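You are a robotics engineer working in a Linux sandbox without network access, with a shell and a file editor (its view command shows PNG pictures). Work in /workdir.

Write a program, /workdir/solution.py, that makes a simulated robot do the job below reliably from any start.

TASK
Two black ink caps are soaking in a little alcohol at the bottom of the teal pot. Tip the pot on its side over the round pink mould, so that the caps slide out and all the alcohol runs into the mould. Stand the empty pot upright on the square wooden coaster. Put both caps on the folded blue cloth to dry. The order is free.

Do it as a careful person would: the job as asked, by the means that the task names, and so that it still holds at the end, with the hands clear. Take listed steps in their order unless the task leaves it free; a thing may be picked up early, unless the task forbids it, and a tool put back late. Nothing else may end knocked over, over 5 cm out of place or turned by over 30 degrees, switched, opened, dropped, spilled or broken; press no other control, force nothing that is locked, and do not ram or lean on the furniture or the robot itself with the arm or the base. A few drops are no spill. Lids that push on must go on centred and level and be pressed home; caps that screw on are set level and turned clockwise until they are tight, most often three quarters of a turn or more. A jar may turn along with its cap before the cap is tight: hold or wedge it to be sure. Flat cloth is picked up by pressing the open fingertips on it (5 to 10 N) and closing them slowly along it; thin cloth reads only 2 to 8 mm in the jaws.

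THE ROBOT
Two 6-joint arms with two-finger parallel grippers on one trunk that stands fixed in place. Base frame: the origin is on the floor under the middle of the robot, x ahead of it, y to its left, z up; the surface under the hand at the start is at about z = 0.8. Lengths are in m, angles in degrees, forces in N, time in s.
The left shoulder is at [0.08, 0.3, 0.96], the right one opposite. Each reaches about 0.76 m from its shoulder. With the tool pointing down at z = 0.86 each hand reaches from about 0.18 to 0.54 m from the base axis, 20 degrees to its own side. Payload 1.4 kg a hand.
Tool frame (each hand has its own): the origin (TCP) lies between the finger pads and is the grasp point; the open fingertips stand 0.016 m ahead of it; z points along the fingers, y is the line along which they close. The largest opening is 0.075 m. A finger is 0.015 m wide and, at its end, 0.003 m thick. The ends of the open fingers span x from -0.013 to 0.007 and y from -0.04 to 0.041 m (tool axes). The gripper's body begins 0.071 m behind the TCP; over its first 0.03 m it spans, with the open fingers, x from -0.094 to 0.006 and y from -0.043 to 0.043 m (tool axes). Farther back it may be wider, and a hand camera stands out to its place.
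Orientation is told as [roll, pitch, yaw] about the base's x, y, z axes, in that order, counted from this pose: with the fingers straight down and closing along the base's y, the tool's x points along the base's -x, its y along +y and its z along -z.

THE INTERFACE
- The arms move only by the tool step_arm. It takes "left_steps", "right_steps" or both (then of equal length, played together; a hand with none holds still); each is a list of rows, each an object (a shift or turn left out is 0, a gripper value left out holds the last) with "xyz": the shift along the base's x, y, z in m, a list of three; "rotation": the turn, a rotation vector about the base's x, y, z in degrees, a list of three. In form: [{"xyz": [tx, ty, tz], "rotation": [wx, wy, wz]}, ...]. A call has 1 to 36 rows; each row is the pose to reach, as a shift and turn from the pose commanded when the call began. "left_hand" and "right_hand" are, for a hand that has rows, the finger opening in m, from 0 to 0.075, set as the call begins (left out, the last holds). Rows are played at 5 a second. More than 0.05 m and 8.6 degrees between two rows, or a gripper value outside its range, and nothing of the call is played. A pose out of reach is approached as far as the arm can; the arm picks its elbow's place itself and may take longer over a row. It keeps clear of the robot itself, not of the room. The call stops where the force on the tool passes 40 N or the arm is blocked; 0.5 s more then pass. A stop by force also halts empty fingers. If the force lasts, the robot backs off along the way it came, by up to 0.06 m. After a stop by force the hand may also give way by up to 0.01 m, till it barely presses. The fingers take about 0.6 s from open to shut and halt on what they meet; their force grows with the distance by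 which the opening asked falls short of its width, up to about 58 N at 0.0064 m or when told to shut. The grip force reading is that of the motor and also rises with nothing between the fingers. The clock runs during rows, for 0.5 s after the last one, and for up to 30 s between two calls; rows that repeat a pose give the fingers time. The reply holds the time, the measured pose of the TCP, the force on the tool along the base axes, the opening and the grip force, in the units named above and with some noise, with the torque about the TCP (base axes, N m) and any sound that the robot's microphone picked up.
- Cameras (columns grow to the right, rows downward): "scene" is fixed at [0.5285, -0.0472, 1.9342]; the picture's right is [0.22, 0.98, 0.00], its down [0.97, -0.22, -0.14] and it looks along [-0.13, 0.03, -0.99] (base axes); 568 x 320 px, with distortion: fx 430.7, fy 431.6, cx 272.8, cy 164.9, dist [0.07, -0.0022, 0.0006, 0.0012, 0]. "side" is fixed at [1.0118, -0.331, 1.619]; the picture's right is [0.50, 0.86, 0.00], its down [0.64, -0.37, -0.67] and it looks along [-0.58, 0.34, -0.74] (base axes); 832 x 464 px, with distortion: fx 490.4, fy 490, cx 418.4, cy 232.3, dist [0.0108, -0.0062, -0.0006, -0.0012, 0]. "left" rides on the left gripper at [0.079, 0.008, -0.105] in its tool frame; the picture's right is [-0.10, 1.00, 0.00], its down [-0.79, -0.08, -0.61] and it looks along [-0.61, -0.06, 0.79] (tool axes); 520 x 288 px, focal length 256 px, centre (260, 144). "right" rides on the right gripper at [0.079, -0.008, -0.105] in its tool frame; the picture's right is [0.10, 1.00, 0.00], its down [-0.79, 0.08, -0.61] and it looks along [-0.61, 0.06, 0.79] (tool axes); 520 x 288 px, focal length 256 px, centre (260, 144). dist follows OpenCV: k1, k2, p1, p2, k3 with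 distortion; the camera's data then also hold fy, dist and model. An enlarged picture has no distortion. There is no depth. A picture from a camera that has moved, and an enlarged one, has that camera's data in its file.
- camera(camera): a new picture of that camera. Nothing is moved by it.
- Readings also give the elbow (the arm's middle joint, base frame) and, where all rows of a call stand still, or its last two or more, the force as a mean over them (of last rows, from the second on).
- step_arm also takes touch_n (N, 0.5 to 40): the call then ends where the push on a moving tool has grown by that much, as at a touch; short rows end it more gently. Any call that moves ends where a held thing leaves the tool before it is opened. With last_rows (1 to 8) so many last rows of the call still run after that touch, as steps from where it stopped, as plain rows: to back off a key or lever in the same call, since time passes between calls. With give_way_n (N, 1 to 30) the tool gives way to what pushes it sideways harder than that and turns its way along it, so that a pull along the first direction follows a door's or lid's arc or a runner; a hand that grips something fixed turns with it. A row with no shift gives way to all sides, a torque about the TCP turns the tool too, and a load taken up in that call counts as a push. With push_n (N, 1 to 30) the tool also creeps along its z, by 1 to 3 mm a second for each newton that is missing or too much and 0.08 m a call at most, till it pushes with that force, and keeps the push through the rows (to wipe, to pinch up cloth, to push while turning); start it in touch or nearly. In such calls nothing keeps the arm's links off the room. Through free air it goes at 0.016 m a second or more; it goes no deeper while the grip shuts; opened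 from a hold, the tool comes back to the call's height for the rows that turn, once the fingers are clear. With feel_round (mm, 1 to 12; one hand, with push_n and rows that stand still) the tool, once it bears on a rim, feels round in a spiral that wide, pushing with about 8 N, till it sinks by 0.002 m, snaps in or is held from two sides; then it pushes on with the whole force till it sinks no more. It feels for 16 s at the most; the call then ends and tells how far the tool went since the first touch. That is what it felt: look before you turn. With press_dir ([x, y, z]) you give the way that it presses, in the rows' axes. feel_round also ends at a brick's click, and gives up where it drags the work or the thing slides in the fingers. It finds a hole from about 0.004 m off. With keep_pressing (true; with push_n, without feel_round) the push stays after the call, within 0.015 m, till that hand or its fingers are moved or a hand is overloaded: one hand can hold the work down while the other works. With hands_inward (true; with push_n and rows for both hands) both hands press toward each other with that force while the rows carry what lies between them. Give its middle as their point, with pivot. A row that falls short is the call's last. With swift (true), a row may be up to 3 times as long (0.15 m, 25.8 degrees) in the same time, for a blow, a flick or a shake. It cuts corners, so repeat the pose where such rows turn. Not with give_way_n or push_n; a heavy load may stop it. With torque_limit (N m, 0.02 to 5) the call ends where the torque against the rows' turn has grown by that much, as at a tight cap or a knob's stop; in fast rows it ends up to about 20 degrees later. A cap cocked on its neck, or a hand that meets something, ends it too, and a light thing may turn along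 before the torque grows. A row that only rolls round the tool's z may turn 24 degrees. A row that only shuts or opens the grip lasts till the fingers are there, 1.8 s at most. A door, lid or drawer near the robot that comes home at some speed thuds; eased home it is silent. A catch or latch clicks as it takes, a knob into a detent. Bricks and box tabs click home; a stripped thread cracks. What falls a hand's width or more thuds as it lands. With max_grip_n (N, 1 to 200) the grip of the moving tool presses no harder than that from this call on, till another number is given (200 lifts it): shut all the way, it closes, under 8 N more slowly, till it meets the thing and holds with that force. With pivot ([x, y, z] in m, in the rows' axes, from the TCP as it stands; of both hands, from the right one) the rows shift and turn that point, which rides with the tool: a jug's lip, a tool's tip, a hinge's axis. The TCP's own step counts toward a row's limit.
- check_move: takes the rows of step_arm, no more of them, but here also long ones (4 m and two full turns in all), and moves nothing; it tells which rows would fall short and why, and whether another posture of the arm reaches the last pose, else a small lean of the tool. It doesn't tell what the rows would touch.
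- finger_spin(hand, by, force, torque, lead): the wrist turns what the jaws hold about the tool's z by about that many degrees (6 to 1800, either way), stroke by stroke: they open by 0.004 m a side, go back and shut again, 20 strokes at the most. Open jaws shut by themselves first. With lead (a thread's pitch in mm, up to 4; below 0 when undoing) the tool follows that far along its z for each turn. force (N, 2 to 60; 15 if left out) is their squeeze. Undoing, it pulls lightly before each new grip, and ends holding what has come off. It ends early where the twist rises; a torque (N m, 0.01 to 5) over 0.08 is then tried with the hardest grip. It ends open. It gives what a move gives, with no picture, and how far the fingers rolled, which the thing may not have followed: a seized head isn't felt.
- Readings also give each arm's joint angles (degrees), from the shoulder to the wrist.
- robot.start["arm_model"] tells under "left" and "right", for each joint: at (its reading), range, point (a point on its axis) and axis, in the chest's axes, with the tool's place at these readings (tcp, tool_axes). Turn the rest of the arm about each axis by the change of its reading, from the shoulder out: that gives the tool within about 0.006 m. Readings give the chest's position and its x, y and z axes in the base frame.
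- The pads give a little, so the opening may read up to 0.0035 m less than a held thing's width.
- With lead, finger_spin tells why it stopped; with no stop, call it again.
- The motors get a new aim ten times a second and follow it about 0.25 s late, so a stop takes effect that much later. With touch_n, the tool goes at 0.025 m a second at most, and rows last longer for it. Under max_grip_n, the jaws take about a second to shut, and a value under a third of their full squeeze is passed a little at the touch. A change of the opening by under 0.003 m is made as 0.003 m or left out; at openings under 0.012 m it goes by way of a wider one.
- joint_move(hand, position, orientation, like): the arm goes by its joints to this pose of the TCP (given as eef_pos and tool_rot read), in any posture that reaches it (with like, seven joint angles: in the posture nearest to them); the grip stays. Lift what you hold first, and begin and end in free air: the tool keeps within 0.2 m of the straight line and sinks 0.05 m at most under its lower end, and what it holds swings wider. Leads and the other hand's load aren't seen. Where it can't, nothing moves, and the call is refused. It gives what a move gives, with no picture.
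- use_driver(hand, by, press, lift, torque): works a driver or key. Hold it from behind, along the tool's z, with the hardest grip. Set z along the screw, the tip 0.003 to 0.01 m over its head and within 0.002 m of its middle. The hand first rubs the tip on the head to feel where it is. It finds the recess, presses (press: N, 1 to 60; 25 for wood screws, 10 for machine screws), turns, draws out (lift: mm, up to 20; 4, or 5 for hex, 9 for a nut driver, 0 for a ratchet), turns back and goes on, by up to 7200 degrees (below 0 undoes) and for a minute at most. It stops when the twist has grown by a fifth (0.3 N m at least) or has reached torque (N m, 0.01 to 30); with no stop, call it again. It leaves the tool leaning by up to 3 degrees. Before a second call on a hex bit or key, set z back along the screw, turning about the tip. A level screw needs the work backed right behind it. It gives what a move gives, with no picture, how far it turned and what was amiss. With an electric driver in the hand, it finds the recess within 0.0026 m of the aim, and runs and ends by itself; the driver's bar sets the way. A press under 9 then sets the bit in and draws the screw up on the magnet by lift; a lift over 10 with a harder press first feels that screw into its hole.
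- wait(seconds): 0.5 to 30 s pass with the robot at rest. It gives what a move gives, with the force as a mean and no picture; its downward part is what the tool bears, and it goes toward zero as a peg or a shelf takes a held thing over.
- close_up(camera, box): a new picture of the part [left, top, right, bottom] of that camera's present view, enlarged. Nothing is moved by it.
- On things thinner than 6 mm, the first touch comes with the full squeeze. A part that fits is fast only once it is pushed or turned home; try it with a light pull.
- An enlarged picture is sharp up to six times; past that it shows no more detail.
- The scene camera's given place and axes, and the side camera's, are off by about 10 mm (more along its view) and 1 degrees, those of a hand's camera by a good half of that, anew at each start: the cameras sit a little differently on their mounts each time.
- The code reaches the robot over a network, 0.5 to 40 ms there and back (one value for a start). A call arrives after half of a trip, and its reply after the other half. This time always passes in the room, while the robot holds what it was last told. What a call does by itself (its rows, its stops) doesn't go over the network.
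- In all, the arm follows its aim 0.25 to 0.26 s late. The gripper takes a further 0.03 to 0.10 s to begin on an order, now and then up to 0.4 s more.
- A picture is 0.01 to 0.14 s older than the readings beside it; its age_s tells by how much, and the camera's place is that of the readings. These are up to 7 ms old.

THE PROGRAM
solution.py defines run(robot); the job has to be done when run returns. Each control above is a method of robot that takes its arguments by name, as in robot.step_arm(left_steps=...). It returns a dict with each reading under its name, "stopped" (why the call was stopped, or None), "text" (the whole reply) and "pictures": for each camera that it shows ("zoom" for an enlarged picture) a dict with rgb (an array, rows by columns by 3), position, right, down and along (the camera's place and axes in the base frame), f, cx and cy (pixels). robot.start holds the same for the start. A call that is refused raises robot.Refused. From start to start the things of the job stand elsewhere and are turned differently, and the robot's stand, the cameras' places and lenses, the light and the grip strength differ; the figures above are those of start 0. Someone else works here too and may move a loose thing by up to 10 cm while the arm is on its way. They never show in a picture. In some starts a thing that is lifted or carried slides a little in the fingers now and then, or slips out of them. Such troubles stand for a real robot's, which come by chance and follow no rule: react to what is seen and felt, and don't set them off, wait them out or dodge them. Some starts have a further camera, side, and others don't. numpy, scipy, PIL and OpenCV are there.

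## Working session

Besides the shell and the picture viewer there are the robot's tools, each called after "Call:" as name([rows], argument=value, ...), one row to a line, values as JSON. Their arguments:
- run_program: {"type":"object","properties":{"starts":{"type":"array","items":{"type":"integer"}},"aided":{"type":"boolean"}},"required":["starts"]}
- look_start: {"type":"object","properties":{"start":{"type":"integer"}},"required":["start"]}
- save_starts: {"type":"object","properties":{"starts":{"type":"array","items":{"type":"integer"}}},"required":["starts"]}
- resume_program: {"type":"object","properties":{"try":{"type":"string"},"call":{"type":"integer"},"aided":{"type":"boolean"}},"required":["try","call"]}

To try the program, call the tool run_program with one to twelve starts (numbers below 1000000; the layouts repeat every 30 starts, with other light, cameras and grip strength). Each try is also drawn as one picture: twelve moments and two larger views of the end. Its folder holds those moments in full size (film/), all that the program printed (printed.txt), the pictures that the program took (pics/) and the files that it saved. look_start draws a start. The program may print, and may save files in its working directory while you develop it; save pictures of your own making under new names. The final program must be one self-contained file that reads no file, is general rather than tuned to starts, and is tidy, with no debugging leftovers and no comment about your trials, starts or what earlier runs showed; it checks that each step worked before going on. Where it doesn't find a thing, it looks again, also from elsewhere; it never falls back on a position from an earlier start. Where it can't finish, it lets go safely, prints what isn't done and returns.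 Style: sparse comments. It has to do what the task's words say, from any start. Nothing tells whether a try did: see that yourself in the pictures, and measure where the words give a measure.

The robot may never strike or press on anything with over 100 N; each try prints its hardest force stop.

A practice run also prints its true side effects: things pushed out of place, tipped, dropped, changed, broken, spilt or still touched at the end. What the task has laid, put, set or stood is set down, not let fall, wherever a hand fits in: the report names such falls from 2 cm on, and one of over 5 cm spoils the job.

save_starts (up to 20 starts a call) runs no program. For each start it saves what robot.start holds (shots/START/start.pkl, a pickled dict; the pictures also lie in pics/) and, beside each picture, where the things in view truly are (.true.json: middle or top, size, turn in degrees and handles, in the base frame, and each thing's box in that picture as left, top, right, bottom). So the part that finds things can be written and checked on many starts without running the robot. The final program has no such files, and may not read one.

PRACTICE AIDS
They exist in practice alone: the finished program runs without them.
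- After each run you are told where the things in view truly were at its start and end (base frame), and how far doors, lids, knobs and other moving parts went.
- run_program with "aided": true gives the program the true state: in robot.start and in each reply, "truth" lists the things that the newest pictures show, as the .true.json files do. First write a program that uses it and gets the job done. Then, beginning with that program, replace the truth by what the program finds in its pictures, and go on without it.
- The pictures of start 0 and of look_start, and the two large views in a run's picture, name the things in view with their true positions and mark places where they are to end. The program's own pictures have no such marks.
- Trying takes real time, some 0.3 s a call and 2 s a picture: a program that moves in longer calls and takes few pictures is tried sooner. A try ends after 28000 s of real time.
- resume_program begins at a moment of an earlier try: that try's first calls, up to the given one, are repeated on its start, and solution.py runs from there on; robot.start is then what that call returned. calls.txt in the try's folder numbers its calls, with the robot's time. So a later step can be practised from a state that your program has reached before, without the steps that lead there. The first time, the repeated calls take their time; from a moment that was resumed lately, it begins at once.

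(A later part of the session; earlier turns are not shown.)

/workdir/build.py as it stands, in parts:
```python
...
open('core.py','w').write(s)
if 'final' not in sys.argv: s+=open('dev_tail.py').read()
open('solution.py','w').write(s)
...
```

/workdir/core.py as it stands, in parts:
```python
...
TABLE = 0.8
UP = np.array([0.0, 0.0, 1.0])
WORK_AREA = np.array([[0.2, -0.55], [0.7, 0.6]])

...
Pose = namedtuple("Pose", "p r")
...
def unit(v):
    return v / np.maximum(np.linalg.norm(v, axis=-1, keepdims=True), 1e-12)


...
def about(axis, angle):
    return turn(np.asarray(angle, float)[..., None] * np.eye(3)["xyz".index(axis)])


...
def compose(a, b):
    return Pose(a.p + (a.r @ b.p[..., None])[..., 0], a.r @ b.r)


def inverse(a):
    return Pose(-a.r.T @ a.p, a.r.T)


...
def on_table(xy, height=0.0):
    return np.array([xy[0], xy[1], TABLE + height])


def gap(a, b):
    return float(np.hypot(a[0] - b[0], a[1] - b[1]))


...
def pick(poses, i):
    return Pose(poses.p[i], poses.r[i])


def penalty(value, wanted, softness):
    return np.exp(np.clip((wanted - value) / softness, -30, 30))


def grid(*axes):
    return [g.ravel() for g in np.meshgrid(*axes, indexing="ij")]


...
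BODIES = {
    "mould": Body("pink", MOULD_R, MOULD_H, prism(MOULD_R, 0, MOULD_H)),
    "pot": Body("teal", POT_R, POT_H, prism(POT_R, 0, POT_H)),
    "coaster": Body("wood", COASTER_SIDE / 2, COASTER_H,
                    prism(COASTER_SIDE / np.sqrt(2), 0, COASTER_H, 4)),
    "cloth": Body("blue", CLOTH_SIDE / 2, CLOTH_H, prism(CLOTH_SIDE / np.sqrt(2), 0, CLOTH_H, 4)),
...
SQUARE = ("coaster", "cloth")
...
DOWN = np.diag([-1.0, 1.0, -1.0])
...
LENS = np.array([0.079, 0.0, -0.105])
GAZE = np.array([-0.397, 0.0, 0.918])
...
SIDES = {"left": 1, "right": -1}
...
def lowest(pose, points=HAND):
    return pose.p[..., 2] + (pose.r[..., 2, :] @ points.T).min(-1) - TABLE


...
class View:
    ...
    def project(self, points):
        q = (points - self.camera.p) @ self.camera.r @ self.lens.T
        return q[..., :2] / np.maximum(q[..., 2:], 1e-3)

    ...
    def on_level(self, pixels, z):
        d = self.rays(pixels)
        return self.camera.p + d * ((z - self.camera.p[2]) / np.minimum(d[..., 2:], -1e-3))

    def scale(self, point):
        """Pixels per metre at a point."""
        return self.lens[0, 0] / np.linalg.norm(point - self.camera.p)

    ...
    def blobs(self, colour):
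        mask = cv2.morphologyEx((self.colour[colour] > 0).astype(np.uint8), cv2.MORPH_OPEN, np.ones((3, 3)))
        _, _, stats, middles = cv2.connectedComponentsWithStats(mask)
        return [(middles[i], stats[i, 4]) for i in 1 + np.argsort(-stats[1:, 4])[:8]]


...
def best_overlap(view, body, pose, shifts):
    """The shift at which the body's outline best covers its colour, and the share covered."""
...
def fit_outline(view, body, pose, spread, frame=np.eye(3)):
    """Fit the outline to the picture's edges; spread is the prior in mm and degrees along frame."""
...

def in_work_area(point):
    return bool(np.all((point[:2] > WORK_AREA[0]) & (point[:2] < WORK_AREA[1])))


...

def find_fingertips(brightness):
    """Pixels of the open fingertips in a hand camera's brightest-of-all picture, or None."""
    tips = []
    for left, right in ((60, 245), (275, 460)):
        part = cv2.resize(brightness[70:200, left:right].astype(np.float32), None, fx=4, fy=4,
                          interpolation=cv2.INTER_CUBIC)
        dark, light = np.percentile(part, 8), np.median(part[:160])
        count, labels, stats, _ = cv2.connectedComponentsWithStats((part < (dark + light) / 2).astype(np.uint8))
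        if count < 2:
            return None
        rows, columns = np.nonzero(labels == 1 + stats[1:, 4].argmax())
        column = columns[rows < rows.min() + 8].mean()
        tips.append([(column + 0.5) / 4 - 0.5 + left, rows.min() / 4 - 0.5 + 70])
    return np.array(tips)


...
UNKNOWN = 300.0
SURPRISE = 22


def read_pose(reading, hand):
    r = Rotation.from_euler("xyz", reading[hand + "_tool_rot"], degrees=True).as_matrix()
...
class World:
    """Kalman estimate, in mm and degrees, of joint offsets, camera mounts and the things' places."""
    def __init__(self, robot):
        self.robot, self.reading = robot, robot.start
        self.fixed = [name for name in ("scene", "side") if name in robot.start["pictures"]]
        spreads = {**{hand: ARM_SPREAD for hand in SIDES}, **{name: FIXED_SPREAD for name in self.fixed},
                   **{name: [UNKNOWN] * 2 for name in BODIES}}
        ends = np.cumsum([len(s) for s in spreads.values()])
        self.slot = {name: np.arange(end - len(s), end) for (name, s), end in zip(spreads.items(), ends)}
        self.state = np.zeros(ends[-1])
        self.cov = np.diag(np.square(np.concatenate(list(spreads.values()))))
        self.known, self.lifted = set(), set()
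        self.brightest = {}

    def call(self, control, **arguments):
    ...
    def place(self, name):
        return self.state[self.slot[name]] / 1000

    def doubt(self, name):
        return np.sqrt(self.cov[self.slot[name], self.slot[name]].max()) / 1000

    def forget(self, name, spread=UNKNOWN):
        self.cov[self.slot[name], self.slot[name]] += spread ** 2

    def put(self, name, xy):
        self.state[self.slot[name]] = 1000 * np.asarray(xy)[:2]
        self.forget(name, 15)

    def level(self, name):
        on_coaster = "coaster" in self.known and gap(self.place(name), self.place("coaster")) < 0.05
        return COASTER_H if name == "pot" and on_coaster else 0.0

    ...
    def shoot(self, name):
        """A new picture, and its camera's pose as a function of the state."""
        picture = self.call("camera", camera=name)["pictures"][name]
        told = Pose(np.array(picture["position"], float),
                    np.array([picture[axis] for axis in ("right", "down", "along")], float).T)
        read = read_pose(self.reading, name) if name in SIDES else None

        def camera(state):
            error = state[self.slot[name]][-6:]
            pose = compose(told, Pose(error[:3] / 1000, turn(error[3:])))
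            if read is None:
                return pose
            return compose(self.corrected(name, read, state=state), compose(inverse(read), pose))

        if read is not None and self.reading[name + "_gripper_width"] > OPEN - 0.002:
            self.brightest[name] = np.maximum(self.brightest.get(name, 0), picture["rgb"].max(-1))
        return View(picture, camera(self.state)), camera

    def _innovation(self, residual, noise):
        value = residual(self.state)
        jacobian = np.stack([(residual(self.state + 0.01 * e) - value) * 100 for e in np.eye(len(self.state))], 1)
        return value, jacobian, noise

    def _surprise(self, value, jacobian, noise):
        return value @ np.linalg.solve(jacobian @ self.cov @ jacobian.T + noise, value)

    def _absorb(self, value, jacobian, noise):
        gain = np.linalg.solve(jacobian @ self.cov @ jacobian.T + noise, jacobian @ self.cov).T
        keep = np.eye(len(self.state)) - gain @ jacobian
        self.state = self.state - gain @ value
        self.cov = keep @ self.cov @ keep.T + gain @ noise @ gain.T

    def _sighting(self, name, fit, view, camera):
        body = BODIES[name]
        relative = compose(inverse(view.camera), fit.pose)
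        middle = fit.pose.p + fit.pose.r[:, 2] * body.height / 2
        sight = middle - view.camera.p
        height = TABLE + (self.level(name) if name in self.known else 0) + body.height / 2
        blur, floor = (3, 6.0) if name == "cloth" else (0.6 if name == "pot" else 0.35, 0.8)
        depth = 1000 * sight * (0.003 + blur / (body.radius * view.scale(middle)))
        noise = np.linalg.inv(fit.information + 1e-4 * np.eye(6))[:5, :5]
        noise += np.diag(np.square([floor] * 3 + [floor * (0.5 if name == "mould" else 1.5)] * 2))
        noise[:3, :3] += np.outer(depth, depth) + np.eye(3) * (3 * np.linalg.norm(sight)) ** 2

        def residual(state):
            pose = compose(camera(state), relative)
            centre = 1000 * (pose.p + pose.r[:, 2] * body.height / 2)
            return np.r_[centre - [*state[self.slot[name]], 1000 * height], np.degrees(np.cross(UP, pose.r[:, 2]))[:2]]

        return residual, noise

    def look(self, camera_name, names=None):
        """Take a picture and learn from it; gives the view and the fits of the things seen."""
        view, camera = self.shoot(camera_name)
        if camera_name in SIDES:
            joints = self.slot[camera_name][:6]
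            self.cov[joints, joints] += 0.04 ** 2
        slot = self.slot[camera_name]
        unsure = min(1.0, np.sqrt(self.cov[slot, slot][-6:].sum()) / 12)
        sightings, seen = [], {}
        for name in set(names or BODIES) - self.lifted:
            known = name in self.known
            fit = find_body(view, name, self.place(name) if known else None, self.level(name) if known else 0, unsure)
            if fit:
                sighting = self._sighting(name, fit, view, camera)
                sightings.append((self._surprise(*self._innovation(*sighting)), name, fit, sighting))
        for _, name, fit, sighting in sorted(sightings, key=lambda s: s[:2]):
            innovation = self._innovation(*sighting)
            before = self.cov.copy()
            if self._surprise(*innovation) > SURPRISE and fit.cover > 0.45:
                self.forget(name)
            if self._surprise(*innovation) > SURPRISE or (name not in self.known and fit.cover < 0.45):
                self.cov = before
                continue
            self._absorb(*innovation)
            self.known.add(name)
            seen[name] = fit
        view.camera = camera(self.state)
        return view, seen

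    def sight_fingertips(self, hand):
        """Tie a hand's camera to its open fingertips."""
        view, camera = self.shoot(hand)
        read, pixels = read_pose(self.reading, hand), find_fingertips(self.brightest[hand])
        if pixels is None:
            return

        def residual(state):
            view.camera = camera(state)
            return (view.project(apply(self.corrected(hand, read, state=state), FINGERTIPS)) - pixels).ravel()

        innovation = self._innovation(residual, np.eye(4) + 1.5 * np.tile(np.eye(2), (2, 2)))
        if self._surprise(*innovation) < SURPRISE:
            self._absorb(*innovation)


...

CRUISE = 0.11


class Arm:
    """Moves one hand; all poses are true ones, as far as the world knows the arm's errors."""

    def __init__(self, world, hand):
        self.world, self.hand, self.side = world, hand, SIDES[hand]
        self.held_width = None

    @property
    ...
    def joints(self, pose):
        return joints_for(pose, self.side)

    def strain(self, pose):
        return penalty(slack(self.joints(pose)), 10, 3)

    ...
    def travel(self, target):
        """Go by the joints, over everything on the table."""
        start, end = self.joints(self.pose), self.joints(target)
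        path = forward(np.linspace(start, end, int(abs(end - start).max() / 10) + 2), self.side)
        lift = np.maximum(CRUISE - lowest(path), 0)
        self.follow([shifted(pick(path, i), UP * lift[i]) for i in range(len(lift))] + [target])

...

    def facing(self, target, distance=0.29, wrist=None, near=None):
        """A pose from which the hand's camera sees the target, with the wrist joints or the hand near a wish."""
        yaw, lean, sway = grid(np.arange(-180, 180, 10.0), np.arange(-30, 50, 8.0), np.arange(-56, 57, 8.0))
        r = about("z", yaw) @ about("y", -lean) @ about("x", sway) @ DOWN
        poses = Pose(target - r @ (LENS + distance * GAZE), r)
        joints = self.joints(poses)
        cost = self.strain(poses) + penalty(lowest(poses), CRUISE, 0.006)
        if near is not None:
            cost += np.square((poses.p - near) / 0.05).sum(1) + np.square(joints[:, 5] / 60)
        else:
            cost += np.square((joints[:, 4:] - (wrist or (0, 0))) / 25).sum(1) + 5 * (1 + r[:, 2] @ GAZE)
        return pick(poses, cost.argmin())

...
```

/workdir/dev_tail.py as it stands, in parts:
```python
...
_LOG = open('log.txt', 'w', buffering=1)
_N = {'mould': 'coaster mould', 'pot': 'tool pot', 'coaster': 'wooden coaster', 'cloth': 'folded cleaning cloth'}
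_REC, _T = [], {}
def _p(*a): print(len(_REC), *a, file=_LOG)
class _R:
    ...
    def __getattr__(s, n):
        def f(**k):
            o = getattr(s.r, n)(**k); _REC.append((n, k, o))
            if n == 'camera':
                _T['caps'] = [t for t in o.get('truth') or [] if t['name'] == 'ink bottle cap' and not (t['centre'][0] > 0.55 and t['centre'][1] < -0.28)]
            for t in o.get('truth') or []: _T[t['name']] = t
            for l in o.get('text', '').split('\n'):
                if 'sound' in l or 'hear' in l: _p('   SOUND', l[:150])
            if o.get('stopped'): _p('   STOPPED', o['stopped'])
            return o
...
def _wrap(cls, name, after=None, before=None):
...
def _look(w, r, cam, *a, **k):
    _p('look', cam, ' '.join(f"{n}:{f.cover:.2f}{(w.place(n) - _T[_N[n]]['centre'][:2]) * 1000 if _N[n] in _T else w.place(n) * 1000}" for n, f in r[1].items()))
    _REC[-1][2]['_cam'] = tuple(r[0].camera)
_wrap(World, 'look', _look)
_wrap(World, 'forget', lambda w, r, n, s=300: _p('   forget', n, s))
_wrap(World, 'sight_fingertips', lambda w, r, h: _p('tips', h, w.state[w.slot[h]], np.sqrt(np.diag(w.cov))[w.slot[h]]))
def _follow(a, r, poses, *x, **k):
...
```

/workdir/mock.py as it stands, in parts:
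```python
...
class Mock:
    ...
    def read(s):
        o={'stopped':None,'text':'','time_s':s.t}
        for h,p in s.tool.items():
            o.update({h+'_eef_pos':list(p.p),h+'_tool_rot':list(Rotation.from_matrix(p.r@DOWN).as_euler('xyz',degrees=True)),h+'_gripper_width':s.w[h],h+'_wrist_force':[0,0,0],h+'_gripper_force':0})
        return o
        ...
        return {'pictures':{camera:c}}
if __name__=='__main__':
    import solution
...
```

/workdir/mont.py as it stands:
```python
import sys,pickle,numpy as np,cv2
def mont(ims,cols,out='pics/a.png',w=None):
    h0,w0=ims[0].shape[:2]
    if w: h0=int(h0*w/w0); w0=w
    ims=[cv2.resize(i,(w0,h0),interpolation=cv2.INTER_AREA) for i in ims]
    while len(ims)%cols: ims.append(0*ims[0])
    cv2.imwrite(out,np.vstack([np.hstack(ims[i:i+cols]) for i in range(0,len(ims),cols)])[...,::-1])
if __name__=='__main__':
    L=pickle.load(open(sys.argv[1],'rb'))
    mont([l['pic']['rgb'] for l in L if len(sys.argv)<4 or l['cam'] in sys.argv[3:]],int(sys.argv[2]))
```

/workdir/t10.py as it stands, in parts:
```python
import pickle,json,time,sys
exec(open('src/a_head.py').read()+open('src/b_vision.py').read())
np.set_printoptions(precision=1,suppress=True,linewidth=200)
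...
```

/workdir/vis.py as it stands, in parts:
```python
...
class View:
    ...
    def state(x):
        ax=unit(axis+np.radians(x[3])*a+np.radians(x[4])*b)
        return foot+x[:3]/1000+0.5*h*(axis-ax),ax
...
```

```bash
cd /workdir && cat > lg.sh <<'E'
#!/bin/bash
# lg.sh RUN from to [pattern to drop]
awk -v a=$2 -v b=$3 '$1>=a && $1<=b' runs/$1/log.txt | sed 's/  */ /g; s/\[ /[/g' | grep -Ev "${4:-^$}" | cut -c1-${5:-150}
E
chmod +x lg.sh; ./lg.sh 009_start0 0 200 ' mv |hold' | cut -c1-120 | awk 'NR<20 || NR>48'; ./lg.sh 009_start0 112 130 'look' 100; python3 - <<'E'
import pickle
from mont import mont
st,R=pickle.load(open('runs/009_start1/rec.pkl','rb'))
a=[R[7][2]['pictures']['left']['rgb'],R[55][2]['pictures']['left']['rgb']]
st,R=pickle.load(open('runs/009_start0/rec.pkl','rb'))
b=[o['pictures']['left']['rgb'] for n,k,o in R if n=='camera' and k['camera']=='left']
mont(a+b[-4:],3)
E
```

```text
3 look scene pot:1.00[-20.3 2.1] mould:0.99[-22.2 4.7] cloth:0.75[-21.2 3.8] coaster:0.84[-20.4 1.3]
4 look side cloth:0.84[-2.3 8.4] mould:0.94[-3.6 9.3] pot:0.87[-3.5 6.8] coaster:0.99[-2.2 5.9]
6 look scene pot:1.00[-3.3 6.9] coaster:0.93[-2.5 6. ] mould:0.54[-4.2 9.8] cloth:0.75[-2.4 8.4]
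7 forget coaster 300
7 look side cloth:0.69[-7.7 7. ] pot:0.79[-10. 5.8] mould:0.84[-11.1 8.6]
8 look left pot:0.60[-6.6 -1.2] mould:0.92[-7.5 0.8]
10 look scene pot:1.00[-6.3 -0.9] mould:0.76[-7.3 1. ] coaster:0.89[-5.6 -2.4] cloth:0.76[-4.6 -0.7]
11 forget coaster 300
11 forget mould 300
11 look side cloth:0.67[-4.3 -0.2] pot:0.84[-6.1 -0.6]
12 look left mould:0.84[-1.5 -0.5] pot:0.43[-1.1 -3.3]
14 look scene pot:1.00[-1. -3.3] coaster:0.93[-0.6 -5. ] cloth:0.31[1.1 -2.4] mould:0.88[-1.5 -0.4]
15 forget coaster 300
15 look side cloth:0.75[1.1 -1.7] mould:0.96[-0.9 -0. ] pot:0.88[-0.3 -2.7]
16 look left mould:0.86[-1.2 -0.3] pot:0.45[-0.9 -3.1]
17 tips left [0.8 -0. 0.1 0.6 -0.9 0.6 -0.8 4.6 2.7 0.1 -0. 0. ] [0.7 0.3 0.5 0.7 0.4 1. 1.3 1.2 1.2 0.4 0.4 0.4]
20 look scene pot:1.00[-0.9 -2.3] coaster:0.89[-0.3 -4.1] mould:0.56[-1.3 0.5] cloth:0.75[1.1 -0.9]
21 forget coaster 300
21 forget mould 300
76 forget coaster 300
76 look side 
102 == right 146.3
108 == carry 159.4
116 look left coaster:0.69[4.2 1.8]
117 look scene coaster:0.51[4.3 1.6] mould:1.00[-1. 5.3]
118 look side mould:0.91[-1. 5.3] coaster:0.66[4.1 1.4]
119 == stand 172.3
124 forget pot 15
124 == let_go 180.7
129 look right pot:0.45[4.8 3.5]
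131 forget pot 300
131 look scene coaster:0.71[4.5 1.4] cloth:0.76[-1.5 7. ] mould:1.00[-0.9 5.4]
132 look side cloth:0.69[-1.8 6.6] coaster:0.74[5.8 1.7] mould:0.93[-0.6 5.4] pot:0.81[4.2 1.8]
134 look left mould:0.89[-0.8 5.5]
136 look left mould:0.84[-0.7 5.4]
138 look left mould:0.86[-0.6 5.6]
140 look left cloth:0.37[-3.6 6.6]
140 cpu 22.813309819
112 mv r 1 [520.7 -73.4 880.1] err [-3.3 3.3 -9.1] 1.3 q [15 32 106 -9 44 -29] w 67.0 F [4.6, 0.6, -
113 mv r 1 [547.7 -201.4 888.3] err [-1.9 2.7 -0.9] 1.6 q [6 22 122 -25 19 -12] w 66.2 F [3.7, 0.4, 
114 mv r 1 [565.8 -297.8 892.7] err [-3. 1.6 3.4] 1.4 q [1 22 123 -29 -2 -1] w 66.2 F [-5.5, 0.1, -1
115 mv r 1 [570.4 -299.6 891.5] err [1.6 -0.1 2.3] 0.6 q [0 23 122 -29 -1 0] w 66.2 F [-4.0, 1.2, -0
119 hold True p [6.8 0. 58.1] r [-0.1 8. -0.7] tilt 8.7 (6, array([1.7, 0.1, 0.1]), [0.828, 0.912])
119 == stand 172.3
120 mv r 1 [573. -299.8 887. ] err [0.8 -0.5 1. ] 0.8 q [0 24 119 -25 -1 0] w 66.2 F [-3.2, 0.6, -0.
121 mv r 1 [573.7 -300.5 881.6] err [-0.4 -1.6 1.1] 0.3 q [0 25 116 -19 -1 0] w 66.2 F [-4.6, 0.5, -
122 mv r 1 [576.1 -299.3 875.4] err [0.2 -0.8 0.4] 0.2 q [0 27 113 -15 -1 0] w 66.2 F [-7.1, 0.7, -1
123 mv r 1 [579. -298.6 871.3] err [3.1 -0.1 5.3] 0.6 q [0 28 113 -16 -1 0] w 66.2 F [-2.3, -0.1, -0
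124 mv r 1 [579.3 -298.3 871. ] err [3.4 0.2 5. ] 0.8 q [0 28 113 -16 -1 0] w 66.2 F [0.5, 1.0, 0.2]
124 forget pot 15
124 == let_go 180.7
125 mv r 6 [580.4 -298.2 872.2] err [1.1 0.1 1.2] 0.4 q [0 28 113 -17 -1 0] w 75.1 F [-1.6, -0.5, 1.
126 mv r 1 [563. -298.5 876.1] err [2.6 -0.5 -4.5] 0.0 q [0 24 117 -18 -1 0] w 75.1 F [3.1, 0.5, -0.
127 mv r 1 [541.5 -297.9 891. ] err [1. -0.1 2.1] 0.6 q [0 18 122 -18 -1 0] w 75.1 F [3.9, -0.6, -1.
128 mv r 1 [522.9 -297.8 898.7] err [2.4 -0.2 1.4] 0.3 q [1 14 126 -16 -1 0] w 75.1 F [2.9, -0.8, -1
130 mv r 12 [276.3 -447.5 978.4] err [-3.7 2.5 -1.6] 0.8 q [-34 8 97 76 0 -3] w 75.1 F [0.3, 0.8, -1
```

View /workdir/pics/a.png

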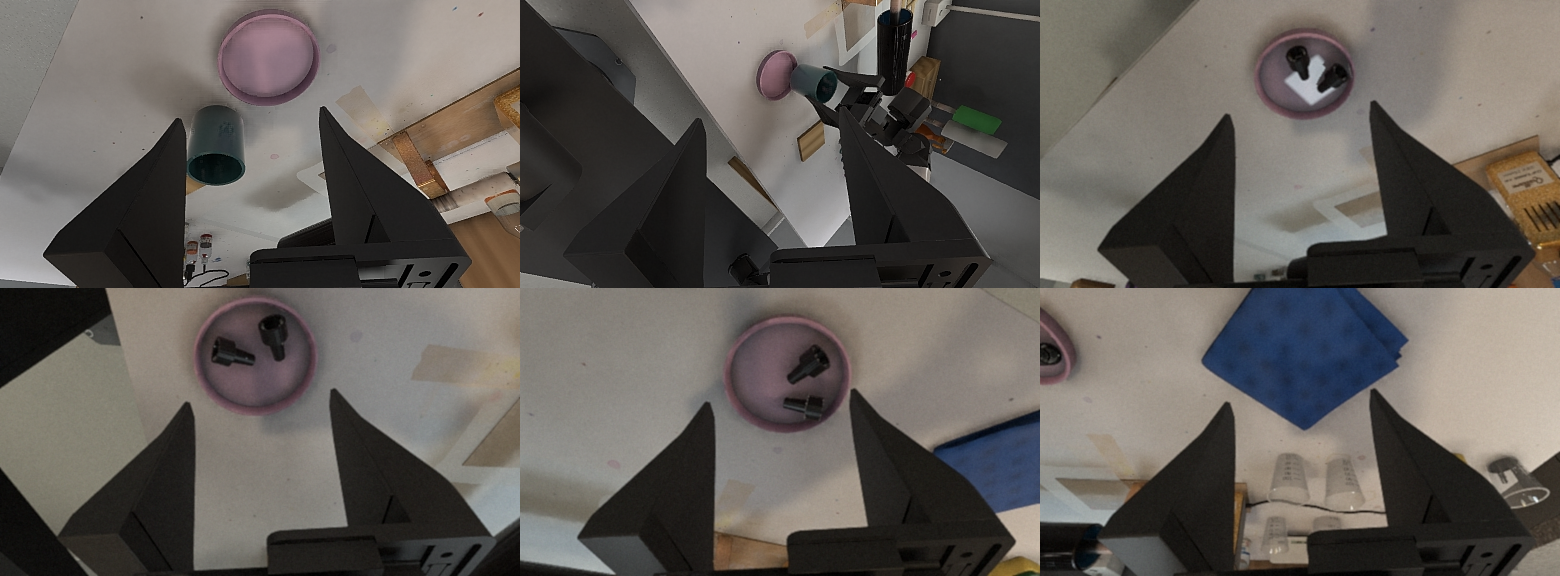

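```bash
cd /workdir && python3 - <<'E'
s=open('src/c_world.py').read()
a=s.index('    def _sighting(');b=s.index('    def sight_fingertips')
s=s[:a]+'''    def _sighting(self, name, fit, view, camera, fixed):
        body = BODIES[name]
        relative = compose(inverse(view.camera), fit.pose)
        sight = middle_of(name, fit.pose) - view.camera.p
        height = TABLE + self.level(name) + body.height / 2
        blur, shift, tilt = SIGHT_ERRORS[name]
        if fixed:
            blur, shift, tilt = 2 * blur, shift + 2, tilt + 4
        depth = 1000 * sight * (0.003 + blur / (body.radius * view.scale(fit.pose.p)))
        noise = np.linalg.inv(fit.information + 1e-4 * np.eye(6))[:5, :5]
        noise += np.diag(np.square([shift + 2 * np.linalg.norm(sight)] * 3 + [tilt] * 2))
        noise[:3, :3] += np.outer(depth, depth)

        def residual(state):
            pose = compose(camera(state), relative)
            offset = 1000 * middle_of(name, pose) - [*state[self.slot[name]], 1000 * height]
            return np.r_[offset, np.degrees(np.cross(UP, pose.r[:, 2]))[:2]]

        return residual, noise

    def _learn(self, name, fit, sighting, moved):
        """Take in a sighting; one that fits only elsewhere on the table means that the thing was moved."""
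        innovation, before = self._innovation(*sighting), self.cov.copy()
        moved = moved or name not in self.known or self._surprise(*innovation) > SURPRISE
        if moved:
            self.cov[self.slot[name], self.slot[name]] += UNKNOWN ** 2
            if fit.cover < 0.5 or self._surprise(*innovation) > SURPRISE:
                self.cov = before
                return False
            self.noted[name] = {}
        self._absorb(*innovation)
        self.known.add(name)
        return True

    def look(self, camera_name, names=BODIES):
        """Take a picture and learn from it; gives the view and the fits of the things seen."""
        view, camera = self.shoot(camera_name)
        slot, fixed = self.slot[camera_name], camera_name in self.fixed
        if not fixed:
            self.cov[slot[:6], slot[:6]] += 0.04 ** 2
        unsure = 1.0 if fixed else min(1.0, np.sqrt(self.cov[slot, slot][-6:].sum()) / 8)
        fits = {name: find_body(view, name, self.place(name) if name in self.known else None, self.level(name), unsure)
                for name in names if name not in self.lifted}
        sightings = {name: self._sighting(name, fit, view, camera, fixed) for name, fit in fits.items() if fit}
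        seen = {}
        for name in sorted(sightings, key=lambda n: self._surprise(*self._innovation(*sightings[n]))):
            fit = fits[name]
            pixel, earlier = view.project(middle_of(name, fit.pose)), self.noted[name].get(camera_name)
            still = earlier is not None and gap(pixel, earlier) < 0.01 * view.scale(fit.pose.p)
            if still or self._learn(name, fit, sightings[name], moved=earlier is not None):
                seen[name] = fit
                if fixed:
                    self.noted[name].setdefault(camera_name, pixel)
        view.camera = camera(self.state)
        return view, seen

'''+s[b:]
s=s.replace('''    def doubt(self, name):
        return np.sqrt(self.cov[self.slot[name], self.slot[name]].max()) / 1000

    def forget(self, name, spread=UNKNOWN):
        self.cov[self.slot[name], self.slot[name]] += spread ** 2

''','')
s=s.replace('''        self.forget(name, 15)
''','''        self.cov[self.slot[name], self.slot[name]] += 15 ** 2
        self.noted[name] = {}
''')
s=s.replace('''        self.brightest = {}
''','''        self.noted = {name: {} for name in BODIES}
        self.brightest = {}
''')
s=s.replace('''"coaster" in self.known and gap''','''{"pot", "coaster"} <= self.known and gap''')
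s=s.replace('''SURPRISE = 22
''','''SURPRISE = 22
# Outline blur in pixels, error of the middle in mm, error of the tilt in degrees.
SIGHT_ERRORS = {"mould": (0.35, 0.5, 0.5), "pot": (0.6, 0.8, 1.5), "coaster": (0.6, 1.0, 1.5), "cloth": (4, 6, 8)}
''')
open('src/c_world.py','w').write(s)
s=open('src/b_vision.py').read()
a=s.index('def in_work_area');b=s.index('def find_fingertips')
s=s[:a]+'''def middle_of(name, pose):
    return pose.p + pose.r[:, 2] * BODIES[name].height / 2


def find_body(view, name, expected=None, level=0.0, unsure=1.0):
    """The best fit of an upright body near where it is expected, else in the work area; or None."""
    def possible(point):
        if expected is not None:
            return gap(point, expected) < 0.15
        return bool(np.all((point[:2] > WORK_AREA[0]) & (point[:2] < WORK_AREA[1])))

    body = BODIES[name]
    starts = [] if expected is None else [expected]
    for middle, area in view.blobs(body.colour):
        spot = view.on_level(middle, TABLE + level + body.height / 2)
        full = np.pi * (body.radius * view.scale(spot)) ** 2
        if possible(spot) and 0.08 < area / full < 3.5 and all(gap(spot, s) > 0.03 for s in starts):
            starts.append(spot)
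    x, y = grid(*[np.linspace(-0.06, 0.06, 31)] * 2)
    shifts = np.stack([x, y, 0 * x], 1)
    fits = []
    for start in starts[:4]:
        yaws = range(0, 90, 15) if name in SQUARE else [0]
        tries = [best_overlap(view, body, Pose(on_table(start, level), about("z", a)), shifts) for a in yaws]
        pose, cover, score = max(tries, key=lambda t: t[2])
        if cover > 0.15 and score > 0.1:
            tilt = 0.5 + 3 * unsure
            fit = fit_outline(view, body, pose, [30, 30, 2 + 12 * unsure, tilt, tilt, 30])
            if fit.cover > 0.3 and possible(fit.pose.p):
                fits.append((fit.cover + score, fit))
    return max(fits, key=lambda f: f[0])[1] if fits else None


'''+s[b:]
open('src/b_vision.py','w').write(s)
s=open('src/a_head.py').read()
s=s.replace('[[0.2, -0.55], [0.7, 0.6]]','[[0.2, -0.5], [0.64, 0.52]]')
open('src/a_head.py','w').write(s)
s=open('src/d_arm.py').read()
a=s.index('    def facing(')
s=s[:a]+'''    def facing(self, target, distance=0.29, wrist=(0, 0)):
        """A pose from which the hand's camera looks down on the target, with the wrist joints near a wish."""
        poses = Pose(target - LOOKS @ (LENS + distance * GAZE), LOOKS)
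        cost = self.strain(poses) + penalty(lowest(poses), CRUISE, 0.006) + 5 * (1 + LOOKS[:, 2] @ GAZE)
        return pick(poses, (cost + np.square((self.joints(poses)[:, 4:] - wrist) / 25).sum(1)).argmin())

    def park(self, watching=None):
        spot = np.array([0.28, 0.45 * self.side, 0.98])
        if watching is None:
            return self.travel(Pose(spot, about("z", 30 * self.side) @ DOWN))
        poses = Pose(np.tile(spot + [0, 0, 0.04], (len(LOOKS), 1)), LOOKS)
        aim = (unit(watching - poses.p - LOOKS @ LENS) * (LOOKS @ GAZE)).sum(1)
        return self.travel(pick(poses, (self.strain(poses) - 60 * aim).argmin()))
'''
s=s.replace('''CRUISE = 0.11
''','''CRUISE = 0.11


def attitudes(yaws, leans, sways):
    yaw, lean, sway = grid(yaws, leans, sways)
    return about("z", yaw) @ about("y", -lean) @ about("x", sway) @ DOWN


LOOKS = attitudes(np.arange(-180, 180, 10.0), np.arange(-30, 50, 8.0), np.arange(-56, 57, 8.0))
''')
open('src/d_arm.py','w').write(s)
s=open('src/g_job.py').read()
s=s.replace('names=None','names=BODIES')
open('src/g_job.py','w').write(s)
s=open('dev_tail.py').read()
s=s.replace("_wrap(World, 'forget', lambda w, r, n, s=300: _p('   forget', n, s))\n","""def _learn(w, n, fit, sg, moved):
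    i = w._innovation(*sg); u = w._surprise(*i)
    if n in w.known and (moved or u > SURPRISE): _p('   surprise', n, round(u), moved, round(fit.cover, 2), i[0])
_wrap(World, '_learn', before=_learn)
""").replace("    _REC[-1][2]['_cam'] = tuple(r[0].camera)","    _REC[-1][2]['_cam'] = tuple(r[0].camera); _REC[-1][2]['_args'] = (tuple(a[0]) if a else tuple(BODIES), set(w.lifted))")
open('dev_tail.py','w').write(s)
E
python3 build.py; cat > replay.py <<'E'
import pickle,sys
from core import *
np.set_printoptions(precision=1, suppress=True, linewidth=220)
N={'mould':'coaster mould','pot':'tool pot','coaster':'wooden coaster','cloth':'folded cleaning cloth'}
class Rb:
    def camera(s,camera): return s.o
def replay(run,cb=None,learn=None):
    st,R=pickle.load(open(f'runs/{run}/rec.pkl','rb')); rb=Rb(); rb.start=st; w=World(rb); T={t['name']:t for t in st.get('truth') or []}
    if learn:
        f=w._learn
        def g(n,fit,sg,moved): learn(w,w.i,w.cam,n,fit,sg,moved); return f(n,fit,sg,moved)
        w._learn=g
    for i,(n,k,o) in enumerate(R,1):
        T.update({t['name']:t for t in o.get('truth') or []})
        if n!='camera':
            w.reading={**w.reading,**o}; held=any(0.06<o[h+'_gripper_width']<0.072 for h in SIDES)
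            if w.lifted and not held: w.put('pot',T['tool pot']['centre'])
            w.lifted={'pot'} if held else set(); continue
        rb.o=o; c=k['camera']; w.i=i; w.cam=c
        if '_cam' in o:
            v,seen=w.look(c)
            if cb: cb(w,i,c,v,seen,T,o)
        elif w.reading[c+'_gripper_width']>0.073: w.sight_fingertips(c)
    return w
if __name__=='__main__':
    S={}
    def learn(w,i,c,n,fit,sg,moved):
        v=w._innovation(*sg); u=w._surprise(*v); S.setdefault((c in SIDES,n),[]).append(u)
        if n in w.known and (u>12 or moved): print('  ',i,c,n,'u',round(u),moved,'cov',round(fit.cover,2),v[0],np.sqrt(np.diag(v[2])))
    for run in sys.argv[1:]:
        E=[]
        w=replay(run,lambda w,i,c,v,seen,T,o:E.append([(w.place(n)-T[N[n]]['centre'][:2])*1000 for n in('mould','coaster','cloth')]) if len(w.known)==4 else 0,learn)
        print(run,np.array(E)[[0,len(E)//2,-1]].reshape(3,-1).round().astype(int).tolist())
    for k,v in S.items(): print(k,len(v),np.percentile(v,[50,90]))
E
python3 replay.py 009_start0 009_start1
```

```text
942 lines
009_start0 [[-18, 4, -17, 2, -17, 2], [0, 4, 2, 2, 1, 5], [-1, 5, 2, 6, -6, 8]]
   12 left mould u 18 False cov 0.93 [ 0.2  3.9  2.4 -6.4 -0.9] [1.3 1.1 3.3 1.4 1.9]
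   26 right pot u 32 False cov 0.46 [ 10.8  -7.7 -20.8  -7.5  -0.3] [3.1 2.3 7.  1.6 4. ]
   56 left mould u 21 False cov 0.82 [ -9.5   8.1 -16.6   2.3   1.3] [4.4 6.3 7.9 1.  1.1]
009_start1 [[-3, -18, -3, -23, -1, -15], [8, 6, 7, 3, 8, 7], [5, -2, -1, -3, 6, 1]]
(False, 'pot') 6 [1.7 3.7]
(False, 'mould') 4 [1.2 2.7]
(False, 'cloth') 4 [2.  4.2]
(False, 'coaster') 4 [1.6 4. ]
(True, 'pot') 16 [1.6 6.7]
(True, 'mould') 29 [ 3.2 10.7]
(True, 'cloth') 2 [1.8 1.9]
(True, 'coaster') 8 [0.9 3.2]
```

```bash
cd /workdir && cat > t12.py <<'E'
from replay import *
from mont import mont
ims=[]
def cb(w,i,c,v,seen,T,o):
    if c=='left' and i>130 and 'mould' in seen:
        for t in o['truth']:
            if t['name']=='ink bottle cap' and t['centre'][2]<0.85:
                print(i,t)
                p=np.array(t['centre'])+np.r_[w.place('mould')-T[N['mould']]['centre'][:2],0]
                c0=v.project(p); k=6.5/v.scale(p)*1000
                im=cv2.warpAffine(v.rgb,np.array([[k,0,160-k*c0[0]],[0,k,160-k*c0[1]]]),(320,320),flags=cv2.INTER_CUBIC)
                ims.append((255*(im/255)**0.6).astype(np.uint8))
replay('009_start0',cb); mont(ims[2:],4)
E
python3 t12.py | tail -2
```

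```text
138 {'name': 'ink bottle cap', 'centre': [0.448, 0.096, 0.813], 'size': [0.022, 0.021, 0.034], 'yaw': 70.0, 'tilt': 105, 'foot_top_z': [0.799, 0.828]}
138 {'name': 'ink bottle cap', 'centre': [0.481, 0.11, 0.813], 'size': [0.022, 0.021, 0.034], 'yaw': 161.0, 'tilt': 105, 'foot_top_z': [0.796, 0.831]}
```

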